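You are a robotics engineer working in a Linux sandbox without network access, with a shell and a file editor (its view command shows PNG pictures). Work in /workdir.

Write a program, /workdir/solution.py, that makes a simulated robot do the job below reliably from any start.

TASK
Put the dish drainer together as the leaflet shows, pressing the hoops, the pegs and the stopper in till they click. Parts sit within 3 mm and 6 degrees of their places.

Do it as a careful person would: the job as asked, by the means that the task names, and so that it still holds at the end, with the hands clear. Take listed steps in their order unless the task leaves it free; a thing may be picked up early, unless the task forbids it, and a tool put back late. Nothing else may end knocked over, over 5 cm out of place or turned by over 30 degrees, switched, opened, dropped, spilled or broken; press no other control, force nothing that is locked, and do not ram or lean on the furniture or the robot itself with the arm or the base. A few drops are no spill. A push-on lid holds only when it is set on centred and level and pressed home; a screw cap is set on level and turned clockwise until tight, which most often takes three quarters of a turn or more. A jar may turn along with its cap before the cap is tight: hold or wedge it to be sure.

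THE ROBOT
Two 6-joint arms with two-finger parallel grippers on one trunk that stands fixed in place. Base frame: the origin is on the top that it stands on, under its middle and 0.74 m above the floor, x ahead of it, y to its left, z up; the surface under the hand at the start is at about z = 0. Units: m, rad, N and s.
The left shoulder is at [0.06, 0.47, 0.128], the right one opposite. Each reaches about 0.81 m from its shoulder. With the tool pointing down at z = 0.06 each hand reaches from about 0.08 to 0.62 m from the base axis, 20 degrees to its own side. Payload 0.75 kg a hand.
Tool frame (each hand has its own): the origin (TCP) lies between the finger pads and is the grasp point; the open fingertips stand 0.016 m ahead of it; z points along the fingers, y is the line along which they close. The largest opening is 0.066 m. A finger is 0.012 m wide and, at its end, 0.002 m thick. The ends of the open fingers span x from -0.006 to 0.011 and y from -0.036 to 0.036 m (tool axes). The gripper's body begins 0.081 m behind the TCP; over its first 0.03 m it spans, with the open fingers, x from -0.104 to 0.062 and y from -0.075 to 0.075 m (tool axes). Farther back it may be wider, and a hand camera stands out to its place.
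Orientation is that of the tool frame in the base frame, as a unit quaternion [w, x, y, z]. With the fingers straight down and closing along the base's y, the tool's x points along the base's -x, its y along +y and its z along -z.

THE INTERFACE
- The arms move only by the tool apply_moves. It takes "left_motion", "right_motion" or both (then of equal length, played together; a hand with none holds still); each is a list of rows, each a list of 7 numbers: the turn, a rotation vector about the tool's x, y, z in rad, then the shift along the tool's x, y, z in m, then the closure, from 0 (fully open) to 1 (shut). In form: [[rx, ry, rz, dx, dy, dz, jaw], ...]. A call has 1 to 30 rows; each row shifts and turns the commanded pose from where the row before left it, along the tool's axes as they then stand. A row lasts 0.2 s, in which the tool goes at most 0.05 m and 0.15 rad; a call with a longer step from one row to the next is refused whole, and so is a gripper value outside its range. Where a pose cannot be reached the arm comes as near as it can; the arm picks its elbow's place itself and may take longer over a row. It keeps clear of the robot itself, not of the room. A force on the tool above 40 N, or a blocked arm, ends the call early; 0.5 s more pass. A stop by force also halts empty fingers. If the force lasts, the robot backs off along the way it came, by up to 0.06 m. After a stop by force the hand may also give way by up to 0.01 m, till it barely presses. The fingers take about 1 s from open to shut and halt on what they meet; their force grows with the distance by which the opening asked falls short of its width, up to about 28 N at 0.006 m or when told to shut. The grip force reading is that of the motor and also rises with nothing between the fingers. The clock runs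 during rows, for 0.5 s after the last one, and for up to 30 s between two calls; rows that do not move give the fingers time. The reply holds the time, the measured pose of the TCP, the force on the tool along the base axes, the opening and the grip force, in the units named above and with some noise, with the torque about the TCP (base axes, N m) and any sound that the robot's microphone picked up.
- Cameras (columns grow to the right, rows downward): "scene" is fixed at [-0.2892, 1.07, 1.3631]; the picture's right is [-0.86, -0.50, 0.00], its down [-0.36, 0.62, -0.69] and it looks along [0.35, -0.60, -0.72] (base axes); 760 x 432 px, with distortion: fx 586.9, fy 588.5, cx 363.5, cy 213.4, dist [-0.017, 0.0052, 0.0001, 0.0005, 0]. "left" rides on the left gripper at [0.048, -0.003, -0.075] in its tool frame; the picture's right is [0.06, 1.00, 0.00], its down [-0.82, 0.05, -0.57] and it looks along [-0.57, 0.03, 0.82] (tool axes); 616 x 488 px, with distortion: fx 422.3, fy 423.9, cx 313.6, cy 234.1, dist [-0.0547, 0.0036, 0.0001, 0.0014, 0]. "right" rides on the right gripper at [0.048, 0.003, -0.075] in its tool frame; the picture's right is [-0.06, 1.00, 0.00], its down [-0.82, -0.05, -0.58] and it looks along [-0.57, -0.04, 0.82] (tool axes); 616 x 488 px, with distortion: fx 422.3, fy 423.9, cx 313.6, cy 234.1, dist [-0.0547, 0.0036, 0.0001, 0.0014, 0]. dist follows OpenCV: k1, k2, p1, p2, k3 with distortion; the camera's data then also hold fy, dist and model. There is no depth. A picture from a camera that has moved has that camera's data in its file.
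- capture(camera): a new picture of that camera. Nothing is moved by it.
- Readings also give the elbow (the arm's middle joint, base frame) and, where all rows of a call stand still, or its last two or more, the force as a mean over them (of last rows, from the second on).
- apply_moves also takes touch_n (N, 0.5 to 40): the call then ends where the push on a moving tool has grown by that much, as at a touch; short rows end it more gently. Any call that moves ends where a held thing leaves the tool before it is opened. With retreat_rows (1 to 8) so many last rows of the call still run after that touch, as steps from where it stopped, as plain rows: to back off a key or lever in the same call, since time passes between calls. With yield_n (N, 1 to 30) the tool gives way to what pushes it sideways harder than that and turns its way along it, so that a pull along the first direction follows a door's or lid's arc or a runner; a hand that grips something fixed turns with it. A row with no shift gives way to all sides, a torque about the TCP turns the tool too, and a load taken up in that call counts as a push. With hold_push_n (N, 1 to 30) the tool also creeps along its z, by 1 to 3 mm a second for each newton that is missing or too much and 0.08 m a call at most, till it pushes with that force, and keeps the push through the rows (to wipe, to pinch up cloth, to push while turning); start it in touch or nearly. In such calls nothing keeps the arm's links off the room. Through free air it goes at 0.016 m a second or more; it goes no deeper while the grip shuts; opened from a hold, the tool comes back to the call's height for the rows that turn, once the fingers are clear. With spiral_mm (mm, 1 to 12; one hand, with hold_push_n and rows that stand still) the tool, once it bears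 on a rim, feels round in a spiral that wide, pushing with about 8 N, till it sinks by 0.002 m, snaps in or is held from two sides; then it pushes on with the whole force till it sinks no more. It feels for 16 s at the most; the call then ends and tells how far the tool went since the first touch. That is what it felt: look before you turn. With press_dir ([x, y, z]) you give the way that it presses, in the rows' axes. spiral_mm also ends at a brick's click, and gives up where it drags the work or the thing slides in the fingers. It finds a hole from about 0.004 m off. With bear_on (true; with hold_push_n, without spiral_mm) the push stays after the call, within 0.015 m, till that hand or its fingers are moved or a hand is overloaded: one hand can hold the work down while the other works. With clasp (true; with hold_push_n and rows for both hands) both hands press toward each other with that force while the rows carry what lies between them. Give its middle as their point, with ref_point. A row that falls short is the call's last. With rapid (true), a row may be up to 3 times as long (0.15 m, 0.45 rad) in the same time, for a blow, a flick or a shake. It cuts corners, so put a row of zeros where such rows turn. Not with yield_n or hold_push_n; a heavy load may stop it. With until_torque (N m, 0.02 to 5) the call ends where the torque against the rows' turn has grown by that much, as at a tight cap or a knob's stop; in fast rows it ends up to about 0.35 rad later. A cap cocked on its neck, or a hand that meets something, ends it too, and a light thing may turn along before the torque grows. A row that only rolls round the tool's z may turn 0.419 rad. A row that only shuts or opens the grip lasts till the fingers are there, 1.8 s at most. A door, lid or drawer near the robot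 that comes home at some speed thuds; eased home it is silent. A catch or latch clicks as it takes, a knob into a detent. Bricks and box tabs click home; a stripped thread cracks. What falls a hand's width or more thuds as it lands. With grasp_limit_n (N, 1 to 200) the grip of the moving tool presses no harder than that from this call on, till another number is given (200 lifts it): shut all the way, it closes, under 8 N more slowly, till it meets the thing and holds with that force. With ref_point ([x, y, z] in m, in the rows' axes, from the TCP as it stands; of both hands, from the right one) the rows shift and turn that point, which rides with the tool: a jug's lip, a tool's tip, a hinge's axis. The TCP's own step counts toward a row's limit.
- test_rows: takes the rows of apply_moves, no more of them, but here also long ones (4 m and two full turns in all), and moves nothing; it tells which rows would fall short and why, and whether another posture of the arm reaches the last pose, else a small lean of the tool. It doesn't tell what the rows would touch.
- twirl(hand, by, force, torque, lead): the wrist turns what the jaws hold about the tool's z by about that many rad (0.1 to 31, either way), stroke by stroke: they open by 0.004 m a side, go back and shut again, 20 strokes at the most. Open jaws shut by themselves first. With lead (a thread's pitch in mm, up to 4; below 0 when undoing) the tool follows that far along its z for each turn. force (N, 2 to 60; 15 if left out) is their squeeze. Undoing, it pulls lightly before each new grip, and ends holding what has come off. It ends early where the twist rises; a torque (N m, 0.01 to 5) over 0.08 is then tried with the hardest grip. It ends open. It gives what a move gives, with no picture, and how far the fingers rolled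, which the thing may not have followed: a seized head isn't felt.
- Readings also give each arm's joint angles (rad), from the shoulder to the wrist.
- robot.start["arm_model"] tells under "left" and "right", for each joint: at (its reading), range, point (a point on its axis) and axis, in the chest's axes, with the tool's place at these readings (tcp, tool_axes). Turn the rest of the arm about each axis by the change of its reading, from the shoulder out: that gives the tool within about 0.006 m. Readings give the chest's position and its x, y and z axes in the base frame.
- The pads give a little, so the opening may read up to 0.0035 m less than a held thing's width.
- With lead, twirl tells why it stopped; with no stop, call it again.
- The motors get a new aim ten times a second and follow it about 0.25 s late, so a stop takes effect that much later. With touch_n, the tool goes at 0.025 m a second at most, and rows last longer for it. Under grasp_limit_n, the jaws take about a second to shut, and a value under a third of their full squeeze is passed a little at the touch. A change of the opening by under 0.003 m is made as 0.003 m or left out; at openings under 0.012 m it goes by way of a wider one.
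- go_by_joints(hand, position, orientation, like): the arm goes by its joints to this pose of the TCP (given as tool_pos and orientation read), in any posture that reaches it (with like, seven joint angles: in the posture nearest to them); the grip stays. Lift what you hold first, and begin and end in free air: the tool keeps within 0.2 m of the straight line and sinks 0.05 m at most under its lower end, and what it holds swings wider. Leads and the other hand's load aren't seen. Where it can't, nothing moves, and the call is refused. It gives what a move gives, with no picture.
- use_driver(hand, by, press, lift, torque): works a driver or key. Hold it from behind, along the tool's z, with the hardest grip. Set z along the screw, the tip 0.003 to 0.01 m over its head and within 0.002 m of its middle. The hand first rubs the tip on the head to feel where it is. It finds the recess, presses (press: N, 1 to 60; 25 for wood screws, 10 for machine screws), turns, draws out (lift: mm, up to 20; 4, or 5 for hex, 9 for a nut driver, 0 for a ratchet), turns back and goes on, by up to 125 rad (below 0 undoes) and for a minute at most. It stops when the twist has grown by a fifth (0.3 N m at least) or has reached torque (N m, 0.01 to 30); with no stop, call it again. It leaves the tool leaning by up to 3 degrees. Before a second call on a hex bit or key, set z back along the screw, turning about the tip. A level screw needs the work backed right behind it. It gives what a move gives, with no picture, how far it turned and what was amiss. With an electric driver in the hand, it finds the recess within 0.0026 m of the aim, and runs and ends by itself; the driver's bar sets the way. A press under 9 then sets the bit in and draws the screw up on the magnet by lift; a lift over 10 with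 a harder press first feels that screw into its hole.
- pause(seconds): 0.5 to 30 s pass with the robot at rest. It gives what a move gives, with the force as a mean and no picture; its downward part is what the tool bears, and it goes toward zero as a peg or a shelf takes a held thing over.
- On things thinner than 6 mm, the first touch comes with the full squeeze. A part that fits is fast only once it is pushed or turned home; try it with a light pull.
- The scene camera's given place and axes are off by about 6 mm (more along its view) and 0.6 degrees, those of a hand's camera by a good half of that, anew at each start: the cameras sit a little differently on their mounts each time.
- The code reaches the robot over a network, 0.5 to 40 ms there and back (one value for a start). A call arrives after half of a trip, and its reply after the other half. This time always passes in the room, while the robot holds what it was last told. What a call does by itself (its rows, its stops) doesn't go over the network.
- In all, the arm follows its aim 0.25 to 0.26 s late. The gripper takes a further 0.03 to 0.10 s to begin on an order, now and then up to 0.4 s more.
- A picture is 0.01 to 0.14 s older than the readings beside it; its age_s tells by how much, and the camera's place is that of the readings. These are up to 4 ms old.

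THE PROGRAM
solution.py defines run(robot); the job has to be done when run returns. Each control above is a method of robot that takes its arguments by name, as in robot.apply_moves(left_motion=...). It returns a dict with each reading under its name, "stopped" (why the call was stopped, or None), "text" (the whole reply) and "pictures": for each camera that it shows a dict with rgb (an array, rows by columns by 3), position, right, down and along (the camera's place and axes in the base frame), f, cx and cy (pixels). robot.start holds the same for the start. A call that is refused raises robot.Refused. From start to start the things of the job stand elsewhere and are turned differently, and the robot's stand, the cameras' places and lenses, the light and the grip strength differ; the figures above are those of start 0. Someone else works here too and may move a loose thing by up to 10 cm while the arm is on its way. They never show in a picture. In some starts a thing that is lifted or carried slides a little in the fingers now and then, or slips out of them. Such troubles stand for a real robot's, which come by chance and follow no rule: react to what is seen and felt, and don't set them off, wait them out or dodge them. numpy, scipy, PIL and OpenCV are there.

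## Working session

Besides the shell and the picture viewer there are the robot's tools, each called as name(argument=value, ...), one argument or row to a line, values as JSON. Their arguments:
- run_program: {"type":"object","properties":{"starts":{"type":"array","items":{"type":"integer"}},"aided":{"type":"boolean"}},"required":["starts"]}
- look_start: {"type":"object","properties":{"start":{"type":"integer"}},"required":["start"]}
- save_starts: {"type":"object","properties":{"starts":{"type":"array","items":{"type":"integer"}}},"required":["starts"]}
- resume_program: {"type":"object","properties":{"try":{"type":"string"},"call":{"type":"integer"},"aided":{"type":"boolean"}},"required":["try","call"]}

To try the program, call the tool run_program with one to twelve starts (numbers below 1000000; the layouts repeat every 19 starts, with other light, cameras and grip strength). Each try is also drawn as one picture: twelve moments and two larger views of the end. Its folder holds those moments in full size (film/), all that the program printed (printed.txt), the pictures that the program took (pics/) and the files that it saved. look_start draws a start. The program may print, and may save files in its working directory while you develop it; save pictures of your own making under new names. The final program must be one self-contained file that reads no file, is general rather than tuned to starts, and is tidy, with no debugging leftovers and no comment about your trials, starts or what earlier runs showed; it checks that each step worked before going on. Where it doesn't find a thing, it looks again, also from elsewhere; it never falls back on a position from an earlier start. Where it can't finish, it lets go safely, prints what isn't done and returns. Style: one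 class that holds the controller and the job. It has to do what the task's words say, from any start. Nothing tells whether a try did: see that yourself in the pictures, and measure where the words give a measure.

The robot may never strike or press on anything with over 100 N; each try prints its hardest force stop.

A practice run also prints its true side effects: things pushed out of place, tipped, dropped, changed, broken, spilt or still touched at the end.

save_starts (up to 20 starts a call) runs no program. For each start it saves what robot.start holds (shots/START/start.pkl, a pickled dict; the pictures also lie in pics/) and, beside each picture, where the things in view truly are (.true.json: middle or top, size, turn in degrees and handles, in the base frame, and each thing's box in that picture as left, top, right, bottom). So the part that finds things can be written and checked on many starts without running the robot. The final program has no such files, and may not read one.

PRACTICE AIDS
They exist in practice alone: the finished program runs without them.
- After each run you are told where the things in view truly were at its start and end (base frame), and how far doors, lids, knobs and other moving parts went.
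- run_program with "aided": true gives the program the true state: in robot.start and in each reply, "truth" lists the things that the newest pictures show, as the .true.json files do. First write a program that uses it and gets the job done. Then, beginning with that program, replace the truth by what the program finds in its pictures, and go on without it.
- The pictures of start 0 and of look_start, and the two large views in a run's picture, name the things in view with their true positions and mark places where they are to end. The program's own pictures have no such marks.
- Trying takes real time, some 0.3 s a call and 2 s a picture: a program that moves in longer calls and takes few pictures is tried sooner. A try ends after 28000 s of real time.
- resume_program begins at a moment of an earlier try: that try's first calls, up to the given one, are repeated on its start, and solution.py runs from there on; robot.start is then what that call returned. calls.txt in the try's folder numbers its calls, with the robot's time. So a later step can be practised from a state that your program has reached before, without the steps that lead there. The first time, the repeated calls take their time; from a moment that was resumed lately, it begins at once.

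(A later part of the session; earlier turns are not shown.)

```bash
cd /workdir; ls; wc -l src/*.py; cat build.py; cat src/a_geo.py src/b_shape.py
```

```text
_lib.py
a1.py
a10.py
a11.py
a12.py
a13.py
a2.py
a3.py
a4.py
a5.py
a6.py
a7.py
a8.py
a9.py
an1.py
an2.py
an3.py
build.py
dev
fd.py
hf.py
holders.pkl
kin.py
m1.py
m2.py
m3.py
m4.py
m5.py
m6.py
m7.py
m8.py
m9.py
mem.log
mock.py
mont.py
o1.txt
o2.txt
off.py
old
pf.py
pics
plot.py
runs
shots
show.sh
solution.py
src
start0
t10.py
t3.py
t4.py
t5.py
t6.py
t7.py
t7d.py
t8.py
t9.py
tr.py
truth19.pkl
v
   273 src/a_geo.py
   176 src/b_shape.py
   138 src/c_parts.py
   152 src/c_plus.py
   305 src/d_vision.py
   379 src/f_job.py
   242 src/g_find.py
   204 src/h_hands.py
   254 src/i_seat.py
    12 src/z_dev.py
  2135 total
import sys,glob
def lib(): return ''.join(open(f).read() for f in sorted(glob.glob('/workdir/src/*.py')))
if __name__=='__main__':
    s=lib()
    for f in sys.argv[1:]: s+='\n'+open(f).read()
    open('/workdir/solution.py','w').write(s)
"""Assembles the dish drainer with two arms and their hand cameras."""

import itertools

import cv2
import numpy as np
from scipy.ndimage import minimum_filter1d
from scipy.optimize import approx_fprime, least_squares
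from scipy.sparse.csgraph import dijkstra
from scipy.spatial.distance import cdist
from scipy.spatial.transform import Rotation

MM = 1e-3
DEG = np.pi / 180
EX, EY, EZ = np.eye(3)
DOWN = np.diag([-1.0, 1.0, -1.0])
HANDS = ("left", "right")


class Record:
    """A bundle of named values."""

    def __init__(self, **values):
        vars(self).update(values)


# ------------------------------------------------------------------ geometry
# Poses are 4 x 4 matrices. Most helpers also take stacks of them.

def mm(*values):
    return np.array(values, float) * MM


def length(v):
    return np.linalg.norm(v, axis=-1)


def unit(v):
    return v / np.maximum(length(v), 1e-12)[..., None]


def rot(v):
    """Rotation matrix of a rotation vector."""
    return Rotation.from_rotvec(v).as_matrix()


def rotvec(R):
    return Rotation.from_matrix(R).as_rotvec()


def about(axis, angle):
    """Rotation matrix of a turn about axis 0, 1 or 2."""
    i, j = (axis + 1) % 3, (axis + 2) % 3
    R = np.zeros(np.shape(angle) + (3, 3))
    R[..., axis, axis] = 1
    R[..., i, i] = R[..., j, j] = np.cos(angle)
    R[..., j, i] = np.sin(angle)
    R[..., i, j] = -R[..., j, i]
    return R


def pose(R=np.eye(3), p=(0, 0, 0)):
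    M = np.zeros(np.broadcast_shapes(np.shape(R)[:-2], np.shape(p)[:-1]) + (4, 4))
    M[..., :3, :3], M[..., :3, 3], M[..., 3, 3] = R, p, 1
    return M


def shift(p):
    return pose(p=p)


def upright(x, y, z, yaw):
    return pose(about(2, yaw), (x, y, z))


def inv(M):
    R = M[..., :3, :3].swapaxes(-1, -2)
    return pose(R, -(R @ M[..., :3, 3:])[..., 0])


def at(M, P):
    """Where a point, or a list of points, given in the frame M lies."""
    if np.ndim(P) == 1:
        return M[..., :3, :3] @ P + M[..., :3, 3]
    return P @ M[..., :3, :3].swapaxes(-1, -2) + M[..., None, :3, 3]


def yaw_of(M):
    return np.arctan2(M[1, 0] - M[0, 1], M[0, 0] + M[1, 1])


def angle_between(a, b):
    return np.arccos(np.clip(np.sum(a * b, -1), -1, 1))


def wrap(a, period=2 * np.pi):
    return (a + period / 2) % period - period / 2


def nudge(M, d):
    """M moved by d[:3] and turned about its own origin by d[3:], both in the outer axes."""
    return pose(rot(d[..., 3:]) @ M[..., :3, :3], M[..., :3, 3] + d[..., :3])


def gap(A, B):
    """The nudge that takes B to A."""
    turn = rotvec(A[..., :3, :3] @ B[..., :3, :3].swapaxes(-1, -2))
    return np.concatenate([A[..., :3, 3] - B[..., :3, 3], turn], -1)


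def differ(A, B, distance, angle):
    d = gap(A, B)
    return length(d[:3]) > distance or length(d[3:]) > angle


def turn_onto(a, b):
    """The smallest rotation that takes direction a to direction b."""
    c = np.cross(a, b)
    axis = unit(c) if length(c) > 1e-9 else unit(np.cross(a, (0.6, 0.64, 0.48)))
    return rot(axis * np.arctan2(length(c), np.dot(a, b)))


def stiffness(position, angle):
    """Information matrix of a pose with these spreads (m and rad; one value or three)."""
    return np.diag(np.r_[np.ones(3) * position, np.ones(3) * angle] ** -2.0)


def grid(centre, reach, step):
    """Points round `centre`, out to `reach` (one value for x and y, or three)."""
    reach = np.r_[reach, reach, 0] if np.isscalar(reach) else reach
    axes = [c + np.arange(-(r // step), r // step + 0.5) * step for c, r in zip(centre, reach)]
    return np.stack(np.meshgrid(*axes), -1).reshape(-1, 3)


# ------------------------------------------------------------------ the arms

SHOULDER = {"left": shift((0.06, 0.47, 0.128)), "right": shift((0.06, -0.47, 0.128))}
UPPER_ARM, FOREARM, WRIST = np.array([0.06, 0.0, 0.3]), 0.3, 0.1997
JOINT_LOW = np.array([-2.3, -1.3, 0.42, -2.3, 0.3, -2.86])
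JOINT_HIGH = np.array([2.3, 1.12, 2.7, 2.3, 2.08, 2.86])
JOINT_SWEEP = np.array([0.45, 0.45, 0.35, 0.2, 0.22, 0.1])
OPEN = 0.066
SHOULDER_LIFT = np.eye(6)[1]

# Where a joint comes to rest, from its command, after its angle rose and after it fell; how
# that grows with the lever of the arm's weight; how much it varies; how it yields to a torque.
LAG = np.array([[-2.5, -7.8, -2.5, -1.6, -2.8, -4.4], [2, 10, 14, 2.5, 4.3, 3]]) * 1e-3
LAG_BY_LEVER = np.array([[0, 33, 0, 38, 30, 0], [0, 85, 0, 38, 30, 0]]) * 1e-3
SCATTER = np.array([0.6, 3, 2, 2.5, 2.5, 2.5]) * 1e-3
COMPLIANCE = np.array([4, 6, 3.5, 8, 6, 8]) * 1e-3

# Balls (x, y, z, radius) in the tool's frame that fill a finger of the shut hand, and its body.
FINGER_BALLS = np.array([mm(x, y, z, r) for xs, y, z, r in (
    ((-2, 2.5, 7), 1.5, 14.8, 1.8), ((-3.5, 2.5, 8), 3.4, 9, 2.7), ((-5, 2.3, 9), 5.2, 2, 3.7),
    ((-7, 1.5, 10), 7.4, -6, 5), ((-9, 1, 11), 10, -16, 6.6), ((-11, 0, 12), 13.2, -28, 8.6),
    ((-14, 0, 15), 17, -42, 11.2), ((-9, 11), 18, -59, 13)) for x in xs])
BODY_BALLS = np.vstack(
    [mm(x, y, -88, 14) for x in (-8, 8) for y in range(-63, 64, 18)]
    + [mm(x, y, z, 16) for x, z in ((-91, -110), (-71, -121)) for y in (-10, 10)]
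    + [mm(52, 0, -82, 12), mm(32, 0, -88, 10), mm(-43, 0, -121, 17),
       mm(-2, 0, -117, 29), mm(0, 0, -162, 42)])


def read_tool(reply, hand):
    quaternion = np.roll(reply[hand + "_orientation"], -1)
    return pose(Rotation.from_quat(quaternion).as_matrix(), reply[hand + "_tool_pos"])


def chain(root, q):
    """The tool's pose, the six joint axes and a point on each; `root` is the shoulder's pose."""
    waist = root[:3, :3] @ about(2, q[..., 0])
    elbow = root[:3, 3] + waist @ about(1, q[..., 1]) @ UPPER_ARM
    fore = waist @ about(1, q[..., 1] + q[..., 2])
    wrist = elbow + FOREARM * fore[..., 2]
    bent = fore @ about(2, q[..., 3]) @ about(1, q[..., 4])
    axes = [waist[..., 2], waist[..., 1], waist[..., 1], fore[..., 2], bent[..., 1], bent[..., 2]]
    spots = [root[:3, 3] + 0 * elbow] * 2 + [elbow] + [wrist] * 3
    tool = pose(bent @ about(2, q[..., 5]), wrist + WRIST * bent[..., 2])
    return tool, np.stack(axes, -2), np.stack(spots, -2)


def tool_at(root, q):
    return chain(root, q)[0]


def jacobian(root, q, point):
    """Nudge of a frame at `point` that rides on the tool, for each joint's turn."""
    _, axes, spots = chain(root, q)
    return np.c_[np.cross(axes, point - spots), axes].T


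def rest_lags(root, q):
    """Where the joints come to rest, from their commands, after rising and after falling."""
    tool, axes, spots = chain(root, q)
    levers = tool[..., None, :3, 3] - spots
    levers[..., 1, :] -= (levers[..., 2, :] + levers[..., 3, :]) / 3
    return LAG + LAG_BY_LEVER * np.sum(np.cross(levers, -EZ) * axes, -1)[..., None, :]


def surest_step(J, error, way):
    """The turns, of any few joints, that are likeliest to leave an error of less than one.
    A joint lands less surely when it turns against the way it last went."""
    subsets = np.array(list(itertools.product((0, 1), repeat=6))[1:])
    A = J * subsets[:, None]
    steps = np.linalg.solve(A.swapaxes(1, 2) @ A + 1e3 * np.eye(6), (error @ A)[..., None])[..., 0]
    scatter = SCATTER ** 2 * np.where(steps * way < 0, 2.5, 1) + (0.15 * steps) ** 2
    spread = np.eye(len(J)) / 3 + (A * scatter[:, None]) @ J.T
    left = error - steps @ J.T
    doubt = np.linalg.slogdet(spread)[1] + np.einsum("ni,nij,nj->n", left, np.linalg.inv(spread), left)
    return steps[doubt.argmin()]


def solve_joints(root, M):
    """Joint angles for a tool pose; the arm is stretched toward a pose beyond its reach."""
    M = inv(root) @ M
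    w = M[..., :3, 3] - WRIST * M[..., :3, 2]
    upper, crank = length(UPPER_ARM), np.arctan2(UPPER_ARM[0], UPPER_ARM[2])
    cosine = (length(w) ** 2 - upper ** 2 - FOREARM ** 2) / (2 * upper * FOREARM)
    bend = np.arccos(np.clip(cosine, -1, 1))
    waist = np.arctan2(w[..., 1], w[..., 0])
    lean = (np.arctan2(length(w[..., :2]), w[..., 2]) - crank
            - np.arctan2(FOREARM * np.sin(bend), upper + FOREARM * np.cos(bend)))
    W = about(1, -lean - bend - crank) @ about(2, -waist) @ M[..., :3, :3]
    return np.stack([waist, lean, bend + crank, np.arctan2(W[..., 1, 2], W[..., 0, 2]),
                     np.arccos(np.clip(W[..., 2, 2], -1, 1)),
                     np.arctan2(W[..., 2, 1], -W[..., 2, 0])], -1)


def joint_room(q):
    """How far the joints are from their limits; below zero they are beyond."""
    return np.minimum(q - JOINT_LOW, JOINT_HIGH - q).min(-1)


def joint_distance(a, b):
    """Roughly how far the hand travels between two postures."""
    return length((a - b) * JOINT_SWEEP)


def placed(M, balls):
    """Balls given in the frame M."""
    P = at(M, balls[..., :3])
    return np.concatenate([P, np.broadcast_to(balls[..., 3:], P.shape[:-1] + (1,))], -1)


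def hand_balls(opening):
    sides = np.repeat((0.5, -0.5, 0), (len(FINGER_BALLS), len(FINGER_BALLS), len(BODY_BALLS)))
    return (np.vstack([FINGER_BALLS, FINGER_BALLS * (1, -1, 1, 1), BODY_BALLS])
            + np.multiply.outer(opening, np.outer(sides, (0, 1, 0, 0))))


def link_balls(root, q):
    """Balls that fill the forearm, from the wrist back, and the upper arm."""
    spots = chain(root, q)[2]
    shoulder, elbow, wrist = (spots[..., k:k + 1, :] for k in (1, 2, 3))
    t = np.linspace(0, 1, 8)[:, None]
    P = np.concatenate([wrist + t * (elbow - wrist), elbow + t[1:5] * (shoulder - elbow)], -2)
    radius = mm(42, 36, 34, 34, 36, 36, 38, 48, 45, 42, 42, 42)[:, None]
    return np.concatenate([P, np.broadcast_to(radius, P.shape[:-1] + (1,))], -1)


def ball_gaps(A, B):
    """For each ball of A, the gap to the nearest ball of B."""
    gaps = [(cdist(block[:, :3], B[:, :3]) - B[:, 3]).min(1) - block[:, 3]
            for block in np.array_split(A.reshape(-1, 4), A.size // 12000 + 1)]
    return np.concatenate(gaps).reshape(A.shape[:-1])


def cheapest_way(cost):
    """The nodes on the cheapest way from node 0 to node 1."""
    before, way = dijkstra(cost, indices=1, return_predecessors=True)[1], [0]
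    while way[-1] != 1:
        way.append(int(before[way[-1]]))
    return way


# ------------------------------------------------------------------ shapes
# A shape is a set of edge points, which the cameras look for, and of solids (boxes and
# cylinders), which hide edges and which the hands keep clear of.

# The mixes of red, green and blue in which things stand out. White things may be lighter or
# darker than what lies behind them, so their edges count in either sense and in two mixes.
WHITE, GREY, WOOD, RED, TEAL, ORANGE = range(6)
TINTS = np.array([[-0.6, -0.25, 0.85], [0.3, 0.45, 0.25], [0.3, -0.2, -1.1], [1.0, -1.0, 0.0],
                  [-1.3, 0.6, 0.7], [1.1, -0.7, -0.4]], np.float32)


def points(P, tangent, face, other_face, inside, tint, radius=0.0):
    """Edge points between two faces; `inside` is 1 where the thing is brighter in the tint
    than what lies around it and -1 where it is darker. With a second face the edge counts
    only as an outline; with a radius the points lie on the axis of a round bar."""
    rows = np.zeros((len(P), 15))
    rows[:, :3], rows[:, 3:6], rows[:, 6:9], rows[:, 9:12] = P, tangent, face, other_face
    rows[:, 12:] = inside, tint, radius
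    return [("edge", rows)]


def between(a, b, n):
    return a + np.outer((np.arange(n) + 0.5) / max(n, 1), b - a)


def box(lo, hi):
    return [("solid", (shift((lo + hi) / 2), np.abs(hi - lo) / 2, False))]


def tube(a, b, radius):
    half = np.array([radius, radius, length(b - a) / 2])
    return [("solid", (pose(turn_onto(EZ, unit(b - a)), (a + b) / 2), half, True))]


def ring(centre, radius, n, inside, tint, face=0 * EZ):
    a = (np.arange(n) + 0.5) * 2 * np.pi / n
    out = np.c_[np.cos(a), np.sin(a), 0 * a]
    return points(centre + radius * out, np.cross(EZ, out), out, face, inside, tint)


def bar(a, b, radius, n, inside, tint):
    """A round bar with its two outlines."""
    P, along = between(a, b, n), unit(b - a)
    return (points(P, along, 0, 0, inside, tint, radius)
            + points(P, -along, 0, 0, inside, tint, radius) + tube(a, b, radius))


def frame(centre, half, n, inside, tint, face=0 * EZ, cut=1 * MM):
    """A level rectangle, less `cut` at the corners; n points along x and along y."""
    items = []
    for k, side in itertools.product((0, 1), (1, -1)):
        out, along = side * np.eye(3)[k], np.eye(3)[1 - k]
        middle, reach = centre + out * half[k], along * (half[1 - k] - cut)
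        items += points(between(middle - reach, middle + reach, n[1 - k]), along, out, face,
                        inside, tint)
    return items


def outline(lo, hi, n, inside, tint, bevel=0.0):
    """The twelve edges of a box; n points along x, y and z."""
    items, centre, half, E = [], (lo + hi) / 2, (hi - lo) / 2, np.eye(3)
    for k, s, t in itertools.product(range(3), (1, -1), (1, -1)):
        i, j = (k + 1) % 3, (k + 2) % 3
        middle = centre + s * E[i] * (half[i] - bevel) + t * E[j] * (half[j] - bevel)
        reach = E[k] * (half[k] - 2 * bevel)
        items += points(between(middle - reach, middle + reach, n[k]), E[k], s * E[i], t * E[j],
                        inside, tint)
    return items


def walls(centre, half, height, thick, cut=0.0):
    """The four walls of an open box that stands on `centre`, less `cut` at the corners."""
    items = []
    for k, side in itertools.product((0, 1), (1, -1)):
        lo, hi = np.r_[cut - half, 0.0], np.r_[half - cut, height]
        lo[k], hi[k] = side * half[k], side * (half[k] - thick)
        items += box(centre + lo, centre + hi)
    return items


def shape(items, plain=False):
    """A plain shape is of one colour, so that its edges do not show against itself."""
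    solids = [item for kind, item in items if kind == "solid"]
    edges = [item for kind, item in items if kind == "edge"]
    return Record(edges=np.vstack([np.zeros((0, 15))] + edges), plain=plain,
                  poses=np.array([s[0] for s in solids]).reshape(-1, 4, 4),
                  half=np.array([s[1] for s in solids]).reshape(-1, 3),
                  round=np.array([s[2] for s in solids], bool))


def gather(things, balls=np.zeros((0, 4))):
    """The solids of (shape, pose) pairs, and some balls, as one obstacle."""
    things = list(things) + [(shape([]), np.eye(4))]
    return Record(poses=np.concatenate([M @ s.poses for s, M in things]),
                  half=np.concatenate([s.half for s, _ in things]),
                  round=np.concatenate([s.round for s, _ in things]), balls=balls)


def in_solids(solids, P):
    """The points in each solid's own frame: solids by points by 3."""
    return (P[None] - solids.poses[:, None, :3, 3]) @ solids.poses[:, :3, :3]


def solid_gaps(solids, balls, most=0.05):
    """For each ball, the gap to the nearest solid, or `most` if it is wider."""
    flat = balls.reshape(-1, 4)
    if len(flat) > 6000:
        halves = [solid_gaps(solids, half, most) for half in np.array_split(flat, 2)]
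        return np.concatenate(halves).reshape(balls.shape[:-1])
    gaps = np.full(len(flat), most)
    near = cdist(solids.poses[:, :3, 3], flat[:, :3]) - flat[:, 3]
    s, b = np.nonzero(near < length(solids.half)[:, None] + most)
    L = np.abs(np.einsum("ni,nij->nj", flat[b, :3] - solids.poses[s, :3, 3],
                         solids.poses[s, :3, :3]))
    k = solids.round[s]
    L[k, 0] = np.hypot(L[k, 0], L[k, 1])
    L -= solids.half[s]
    L[k, 1] = -1
    np.minimum.at(gaps, b, length(np.maximum(L, 0)) + np.minimum(L.max(1), 0) - flat[b, 3])
    return gaps.reshape(balls.shape[:-1])


def hidden(solids, eye, P, grow):
    """Which of the points the solids, grown by `grow`, hide from the eye."""
    if not len(solids.half) or not len(P):
        return np.zeros(len(P), bool)
    o = in_solids(solids, eye[None])
    d = (P - eye)[None] @ solids.poses[:, :3, :3]
    d[np.abs(d) < 1e-9] = 1e-9
    half = np.maximum(solids.half + grow, 1e-5)[:, None]
    t0, t1 = (-half - o) / d, (half - o) / d
    near, far = np.minimum(t0, t1).max(2), np.maximum(t0, t1).min(2)
    k = solids.round
    a, b = np.sum(d[k, :, :2] ** 2, 2), np.sum(d[k, :, :2] * o[k, :, :2], 2)
    root = np.sqrt(np.maximum(b * b - a * (np.sum(o[k, :, :2] ** 2, 2) - half[k, :, 0] ** 2), 0))
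    near[k], far[k] = np.maximum(near[k], (-b - root) / a), np.minimum(far[k], (-b + root) / a)
    return ((near < far) & (near < 1) & (far > 0)).any(0)


def behind_balls(balls, eye, P):
    """Which of the points the balls hide from the eye."""
    far, centre = length(P - eye), balls[:, :3] - eye
    along = unit(P - eye) @ centre.T
    inside = np.sum(centre ** 2, 1) - along ** 2 < balls[:, 3] ** 2
    return (inside & (along > 0) & (along < far[:, None] + balls[:, 3])).any(1)


def edges_from(form, eye):
    """Edge points and outward directions for an eye in the shape's frame, and which count."""
    E = form.edges
    P, out = E[:, :3].copy(), E[:, 6:9] + E[:, 9:12]
    w = eye - P
    counts = np.sum(w * E[:, 6:9], 1) * np.sum(w * E[:, 9:12], 1) <= 0
    k = E[:, 14] > 0
    along, radius = E[k, 3:6], E[k, 14:]
    w = w[k] - np.sum(w[k] * along, 1, keepdims=True) * along
    ratio = np.minimum(radius / np.maximum(length(w), 1e-9)[:, None], 0.99)
    out[k] = ratio * unit(w) + np.sqrt(1 - ratio ** 2) * np.cross(along, unit(w))
    P[k] += radius * out[k]
    return P, out, counts & (np.sum(out * (E[:, 6:9] + E[:, 9:12]), 1) >= 0)


def visible_edges(form, eye, among=None):
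    """Numbers, places and outward directions of the edge points that show from the eye."""
    P, out, counts = edges_from(form, eye)
    k = np.flatnonzero(counts if among is None else counts & among(P))
    if form.plain:
        ray = unit(P[k] - eye)
        aside = np.cross(ray, form.edges[k, 3:6])
        aside = unit(aside * np.sum(aside * out[k], 1, keepdims=True))
        k = k[~hidden(form, eye, P[k] + 1.2 * MM * aside + 0.2 * ray, 0.0)]
    else:
        k = k[~hidden(form, eye, P[k], -0.5 * MM)]
    return k, P[k], out[k]
```

```bash
cd /workdir; cat src/c_parts.py src/c_plus.py
```

```text
# ------------------------------------------------------------------ the kit
# The base's frame: x along its rails toward the pockets, y toward the pegs, z up; its origin
# lies BASE_LEVEL over the table. A part's frame lies in its middle, with z up when it is seated.

BASE_LEVEL = 2 * MM
PEG_SOCKETS = [mm(-145 + 66 * i, 85, 31.7) for i in range(4)]
HOOP_SOCKETS = [mm(-150 + 35 * i, -50, 30.7) for i in range(7)]
DRAIN = mm(135, 93, 13.3)
POCKETS = [mm(133.3, 13, 5), mm(133.3, -77.2, 5)]
POCKET_TOP = 36 * MM
BASE_HALF = mm(180, 130)


def socket(top, foot, radius, bore, n):
    return (tube(np.r_[top[:2], foot], top - mm(0, 0, 2), radius)
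            + ring(top, radius, n + 4, 1, GREY) + ring(top - mm(0, 0, 1.3), bore, n, -1, GREY))


def base_shape():
    items = []
    for first, last, y in ((-167.1, 75.1, 85), (-165, 75, 0), (-165, 75, -100)):
        centre, half = mm((first + last) / 2, y, 0), mm((last - first) / 2, 7.45)
        items += box(centre - np.r_[half, 0], centre + np.r_[half, 16.8 * MM])
        items += frame(centre + mm(0, 0, 16.8), half, (28, 2), -1, GREY, EZ)
        items += frame(centre + mm(0, 0, 5.2), half, (28, 2), -1, GREY, -EZ)
    for top in PEG_SOCKETS:
        items += socket(top, 16 * MM, 7.3 * MM, 4.12 * MM, 12)
    for top, side in itertools.product(HOOP_SOCKETS, (50, -50)):
        items += socket(top + mm(0, side, 0), 16 * MM, 6.9 * MM, 3.07 * MM, 10)
    items += socket(DRAIN, 0, 14.5 * MM, 9.03 * MM, 20)
    for floor in POCKETS:
        items += walls(floor, mm(30.9, 39.5), POCKET_TOP - floor[2], 2 * MM)
        items += frame(floor + mm(0, 0, 31), mm(30.9, 39.5), (8, 10), -1, GREY, EZ)
        items += frame(floor + mm(0, 0, 0.2), mm(30.9, 39.5), (8, 10), -1, GREY, -EZ)
        items += frame(floor + mm(0, 0, 0.2), mm(28.9, 37.5), (8, 10), 1, GREY)
    items += frame(mm(0, 0, 22), mm(177.4, 127.3), (24, 18), -1, GREY, cut=20 * MM)
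    items += walls(mm(0, 0, 0), BASE_HALF, 21.5 * MM, 2.2 * MM)
    return shape(items + box(np.r_[-BASE_HALF, 0], np.r_[BASE_HALF, 4.5 * MM]))


def drum(low, high, radius, n, m, inside, tint):
    """An upright cylinder with n points on each side and m round each end."""
    low, high = mm(0, 0, low), mm(0, 0, high)
    return (bar(low + mm(0, 0, 0.3), high - mm(0, 0, 0.3), radius * MM, n, inside, tint)
            + ring(low, radius * MM, m, inside, tint, -EZ)
            + ring(high, radius * MM, m, inside, tint, EZ))


def block(lo, hi, n, inside, tint, bevel=0.0):
    return box(lo, hi) + outline(lo, hi, n, inside, tint, bevel)


def peg_shape():
    return shape(drum(-38, 49.5, 6.55, 18, 12, 1, WHITE) + drum(49.5, 52.5, 4.7, 0, 8, 1, WHITE)
                 + drum(-52.5, -38, 3.9, 3, 8, 1, WHITE), plain=True)


def hoop_shape(height, tint):
    top, turn = height / 2 - 6, np.linspace(0, np.pi / 2, 5)
    items = block(mm(-6, -27.2, top - 6), mm(6, 27.2, top + 6), (3, 10, 3), 1, tint, 0.45 * MM)
    for side in (1, -1):
        corner = mm(0, 36, top - 14) + 14 * MM * np.c_[0 * turn, np.cos(turn), np.sin(turn)]
        wire = np.vstack([mm(0, 50, -height / 2), corner, mm(0, 27.2, top)]) * (1, side, 1)
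        for a, b in zip(wire, wire[1:]):
            items += bar(a, b, 2.68 * MM, int(length(b - a) / 0.005), -1, GREY)
    return shape(items, plain=True)


def holder_shape():
    half, rim, corner = mm(27.1, 36.1), mm(0, 0, 46.9), 4.5 * MM
    items = walls(mm(0, 0, -47.2), half, 94.4 * MM, 3 * MM, 3 * MM)
    items += box(mm(-24, -33, -47.2), mm(24, 33, -44.5))
    for side in (1, -1):
        items += frame(side * rim, half - 0.3 * MM, (8, 10), 1, WHITE, side * EZ, corner)
    items += frame(rim, half - 3 * MM, (8, 10), 1, WHITE, cut=3 * MM)
    for x, y in itertools.product((1, -1), (1, -1)):
        axis = np.r_[(half - corner) * (x, y), 0]
        for way in (EZ, -EZ):
            items += points(between(axis - rim, axis + rim, 12), way, x * EX, y * EY, 1, WHITE, corner)
        items += box(mm(20 * x, 2.5 * y, -44.5), mm(24 * x, 8.3 * y, 47.2))
        items += frame(mm(22 * x, 5.4 * y, 47.1), mm(2, 2.9), (1, 2), 1, GREY)
    return shape(items)


def divider_shape():
    return shape(block(mm(-23.3, -1.6, -57), mm(23.3, 1.6, 33.2), (8, 1, 16), 1, TEAL, 0.1 * MM)
                 + block(mm(-14.5, -4, 35), mm(14.5, 4, 57), (8, 2, 6), 1, TEAL, 0.4 * MM),
                 plain=True)


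def stopper_shape():
    return shape(drum(-15.5, -6.8, 8.75, 3, 16, 1, RED) + drum(-6.8, -3.6, 13.7, 1, 28, 1, RED)
                 + drum(-3.6, 17, 6.85, 6, 16, 1, RED), plain=True)


def board_shape(half, collars, radius, height, more=()):
    items = block(np.r_[-half, 0], np.r_[half, BOARD_TOP], (24, 18, 0), 1, WOOD)
    for x, y in collars:
        items += tube(mm(x, y, 9), mm(x, y, height), radius * MM)
        items += ring(mm(x, y, height), radius * MM, 6, 1, GREY)
    return shape(items + list(more))


def leaflet_shape():
    """The leaning leaflet with the space behind it; its frame lies at the middle of its foot."""
    lean, items = pose(about(1, 28.8 * DEG), mm(0, 0, 3)), []
    corners = at(lean, mm(0, -210, 0, 0, 210, 0, 0, 210, 300, 0, -210, 300).reshape(-1, 3))
    for a, b in zip(corners, np.roll(corners, -1, 0)):
        items += points(between(a, b, 30), unit(b - a), np.cross(unit(b - a), lean[:3, 0]), 0, 1, WHITE)
    return shape(items + [("solid", (lean @ shift(mm(40, 0, 150)), mm(40, 210, 150), False))]
                 + box(mm(165, -900, 0), mm(400, 900, 900)))


BOARD_TOP = 8.7 * MM
BASE = base_shape()
LEAFLET = leaflet_shape()
TRAY = board_shape(mm(150, 115), [(x, 88) for x in range(-110, 56, 55)], 10, 21,
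                   box(mm(-107, -55, 9), mm(-93, -15, 24)) + box(mm(-37, -55, 9), mm(-23, -15, 24)))
RACK = board_shape(mm(160, 85), itertools.product(range(-135, 136, 45), (50, -50)), 8, 31)
STAND = shape(box(mm(-300, -900, -100), mm(900, 900, 0)) + tube(mm(0, 0, 0), mm(0, 0, 900), 50 * MM)
              + tube(mm(60, 470, 0), mm(60, 470, 25), 120 * MM)
              + tube(mm(60, 470, 0), mm(60, 470, 160), 70 * MM)
              + tube(mm(60, -470, 0), mm(60, -470, 25), 120 * MM)
              + tube(mm(60, -470, 0), mm(60, -470, 160), 70 * MM))
UNSEEN = shape(box(mm(120, -550, 0), mm(700, 550, 135)) + box(mm(520, -350, 0), mm(800, 350, 300)))
FORMS = {"base": BASE, "tray": TRAY, "rack": RACK}


def unseen_beside(base):
    """The space round the base that may be taken up before it has been looked at."""
    corners = at(base, np.array([(x, y, 0) for x in (-1, 1) for y in (-1, 1)]) * np.r_[BASE_HALF, 0])
    (_, right, _), (far, left, _) = corners.min(0), corners.max(0) + 0.015
    return shape(box(np.array([0.12, left, 0]), mm(700, 550, 135))
                 + box(mm(120, -550, 0), np.array([0.7, right - 0.015, 0.125]))
                 + box(np.array([far, -0.35, 0]), mm(800, 350, 135))
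                 + box(np.array([far + 0.06, -0.35, 0]), mm(800, 350, 300)))


# ------------------------------------------------------------------ grips and seats

JAW_ROOM = 10 * MM
STAND_OFF = 0.055


def grips(width, spots, closing, approach, tilts, depths=(0,), cost=0.0, setting=0.0):
    """Ways to hold a part, in its frame: the pads close on a spot that lies `depth` (mm) ahead
    of the grasp point, with the approach tilted about the closing line. `setting` is what it
    costs more to seat the part by that grip."""
    found = []
    for spot, tilt, depth, side in itertools.product(spots, tilts, depths, (1, -1)):
        y, z = side * closing, rot(closing * tilt * DEG) @ approach
        tool = pose(np.c_[np.cross(y, z), y, z], mm(*spot) - z * depth * MM) @ shift(mm(-1.5, 0, 0))
        found.append((tool, width * MM, cost + 0.03 * abs(depth), setting))
    return found


def fill(form, radius):
    """Balls that fill a shape's solids."""
    balls = []
    for M, half in zip(form.poses, form.half):
        axes = [np.linspace(radius - h, h - radius, int(h / radius + 1.4)) if h > radius else [0]
                for h in half]
        balls += [np.r_[at(M, np.array(p)), radius] for p in itertools.product(*axes)]
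    return np.array(balls)


def part_kind(name, form, balls, symmetry, feet, tops, ways):
    """`feet` are the points that enter the seat first, `tops` those where it may be pressed."""
    tools, widths, costs, setting = (np.array(column) for column in zip(*ways))
    reaching = tools[:, None] @ shift(np.outer((0, -0.01, -0.025), EZ))
    hands = placed(reaching, hand_balls(widths + 5 * MM)[:, None])
    free = solid_gaps(form, hands).min((1, 2)) > 0.5 * MM
    outward = rot(np.random.default_rng(0).normal(0, 2, (300, 3)))[:, 0]
    skin = np.union1d(np.argmax(outward @ balls[:, :3].T, 1), np.linspace(0, len(balls) - 1, 12).astype(int))
    tint = form.edges[0, 13]
    return Record(name=name, form=form, balls=balls, skin=balls[skin], tint=tint,
                  patch=form.edges[form.edges[:, 13] == tint, :3],
                  size=length(form.edges[:, :3]).max(), feet=mm(*feet).reshape(-1, 3),
                  tops=mm(*tops).reshape(-1, 3),
                  turns=pose(about(2, np.arange(symmetry) * 2 * np.pi / symmetry)),
                  tools=tools[free], widths=widths[free], costs=costs[free], setting=setting[free],
                  openings=np.minimum(widths[free] + JAW_ROOM, OPEN), passes={})


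def peg_kind():
    form, tilts = peg_shape(), (0, 15, 30, 45, 60, 75, 90, 110, 135)
    return part_kind("peg", form, fill(form, 6.6 * MM), 18, (0, 0, -52.5), (0, 0, 52.5),
                     grips(13, [(0, 0, 40)], EY, -EZ, tilts)
                     + grips(13, [(0, 0, 15), (0, 0, -10)], EY, -EZ, tilts[2:], (0,), 0.05, 0.1)
                     + grips(13, [(0, 0, -28)], EY, -EZ, (60, 90, 120, 150), (0,), 0.1, np.inf)
                     + grips(13, [(0, 0, z) for z in (38, 10, -22)], EY, -EZ, range(45, 136, 15),
                             (10.5,), 0, 0.2))


def hoop_kind(name, height, tint):
    form, top, tilts = hoop_shape(height, tint), height / 2 - 6, range(-75, 76, 15)
    return part_kind(name, form, fill(form, 5 * MM), 2, (0, 50, -height / 2, 0, -50, -height / 2),
                     [c for y in (0, 20, -20) for c in (0, y, height / 2)],
                     grips(12, [(0, 0, top)], EX, -EZ, tilts, (2, 9))
                     + grips(12, [(0, 19, top)], EX, -EZ, range(-90, 46, 15), (2,), 0.15, np.inf)
                     + grips(12, [(0, -19, top)], EX, -EZ, range(-45, 91, 15), (2,), 0.15, np.inf)
                     + grips(5.4, [(0, 50, 0)], EX, -EY, range(-30, 61, 30), (3,), 0.6, np.inf)
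                     + grips(12, [(0, y, top) for y in (0, 18, -18)], EZ, EX, range(-45, 46, 15),
                             (11,), 0.1, np.inf))


def holder_kind():
    feet = [c for x in (27, -27) for y in (36, -36) for c in (x, y, -47.5)]
    solid = shape(box(mm(-27, -36, -47.5), mm(27, 36, 47.5)))
    return part_kind("holder", holder_shape(), fill(solid, 11 * MM), 2, feet, (),
                     grips(54, [(0, 0, 28)], EX, -EZ, range(-75, 76, 15))
                     + grips(54, [(0, 20, 28), (0, 20, 0), (0, 20, -28)], EX, -EY,
                             range(-45, 76, 15), (0,), 0.15, 0.1)
                     + grips(3, [(0, 34.5, 38)], EY, -EZ, range(-45, 46, 15), (0, 6), 0.5, 0.2))


def divider_kind():
    form = divider_shape()
    return part_kind("divider", form, fill(form, 5 * MM), 2, (23.3, 0, -57, -23.3, 0, -57), (0, 0, 57),
                     grips(8, [(0, 0, 47)], EY, -EZ, range(-75, 76, 15), (5,))
                     + grips(3.2, [(12, 0, z) for z in (12, -15, -42)], EY, -EX, range(-45, 46, 15),
                             (2,), 0.2, np.inf)
                     + grips(29, [(0, 0, 46)], EX, EY, range(-45, 46, 15), (12.5,), 0.1, np.inf))


def stopper_kind():
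    return part_kind("stopper", stopper_shape(), mm(0, 0, -6, 15, 0, 0, 10, 10).reshape(-1, 4), 18,
                     (0, 0, -17), (0, 0, 17),
                     grips(13.7, [(0, 0, 9)], EY, -EZ, range(0, 126, 15), (0, 4, 7, 10))
                     + grips(27.5, [(0, 0, -5)], EY, -EZ, range(0, 181, 15), (5, 10), 0.1, np.inf)
                     + grips(27.5, [(0, 0, -9)], EY, -EZ, range(60, 121, 15), (5, 10), 0.15, np.inf)
                     + grips(34, [(0, 0, 0)], EZ, EX, (0,), (9, 12), 0.3, np.inf))


PEG, HOLDER, DIVIDER, STOPPER = peg_kind(), holder_kind(), divider_kind(), stopper_kind()
LOW_HOOP, TALL_HOOP = hoop_kind("low hoop", 82, ORANGE), hoop_kind("tall hoop", 122, TEAL)
KINDS = HOLDER, STOPPER, TALL_HOOP, LOW_HOOP, DIVIDER, PEG

# Where parts wait on the tray and on the rack.
STANDS = {"tray": [(PEG, upright(*mm(x, 88, 61.5), 0)) for x in range(-110, 56, 55)]
          + [(DIVIDER, upright(*mm(x, -35, 66), 90 * DEG)) for x in (-100, -30)],
          "rack": [(kind, upright(*mm(x, 0, z), 0)) for x in range(-135, 136, 45)
                   for kind, z in ((LOW_HOOP, 50), (TALL_HOOP, 70))]}


def leaflet_seats():
    """The seats in the leaflet's order. A seat has a mouth, where the part's feet enter, and a
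    depth by which they sink; a divider's seat lies in the frame of the holder that takes it."""
    def seat(kind, mouth, depth, play, clicks=True, host=None):
        return Record(kind=kind, depth=depth * MM, play=play * MM, clicks=clicks, host=host,
                      place=shift(mouth - EZ * (kind.feet[0, 2] + depth * MM)),
                      part=None, home=False, done=False, blocked=False, presses=0, setbacks=0)

    holders = [seat(HOLDER, floor + mm(0, 0, 31), 31, 0.8, False) for floor in POCKETS]
    return ([seat(STOPPER, DRAIN, 10, 0.6)] + [seat(PEG, top, 14, 0.6) for top in PEG_SOCKETS]
            + [seat(LOW_HOOP, top, 14, 0.8) for top in HOOP_SOCKETS[3:]]
            + [seat(TALL_HOOP, top, 14, 0.8) for top in HOOP_SOCKETS[:3]] + holders
            + [seat(DIVIDER, mm(0, 0, 47.5), 92, 0.45, False, holder) for holder in holders])


def fingertip_poses():
    """Poses of the shut hand that press down on the origin with the tips of its fingers."""
    leans = [(np.eye(3), (2.5, 0, 16))]
    for tilt, side in itertools.product((15, 30, 45), (1, -1)):
        leans += [(about(0, side * tilt * DEG), (2.5, side * 2, 16)),
                  (about(1, side * tilt * DEG), (2.5 - side * 5, 0, 16))]
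    return np.concatenate([pose(about(2, np.arange(0, 360, 20) * DEG) @ DOWN @ R) @ shift(-mm(*tip))
                           for R, tip in leans])


FINGERTIPS = fingertip_poses()


def passing_costs(kind, tool, width):
    """For each turn of a part and each grip, what it costs the other hand to take the part that
    way from a hand at `tool`."""
    key = tool.round(4).tobytes()
    if key not in kind.passes:
        takers = kind.turns[:, None] @ kind.tools
        costs = np.full(takers.shape[:2], np.inf)
        t, g = np.nonzero(takers[..., :3, 2] @ tool[:3, 2] < np.cos(62 * DEG))
        giver = placed(tool, hand_balls(width + JAW_ROOM / 2))
        gaps = ball_gaps(placed(takers[t, g], hand_balls(kind.openings[g])), giver)
        fingers, body = np.split(gaps, [2 * len(FINGER_BALLS)], 1)
        gaps = np.minimum(fingers.min(1), body.min(1) - 6 * MM)
        costs[t, g] = np.where(gaps > 1.5 * MM, 1 + 0.8 * np.exp(-gaps / 0.006), np.inf)
        kind.passes[key] = costs + kind.costs
    return kind.passes[key]
```

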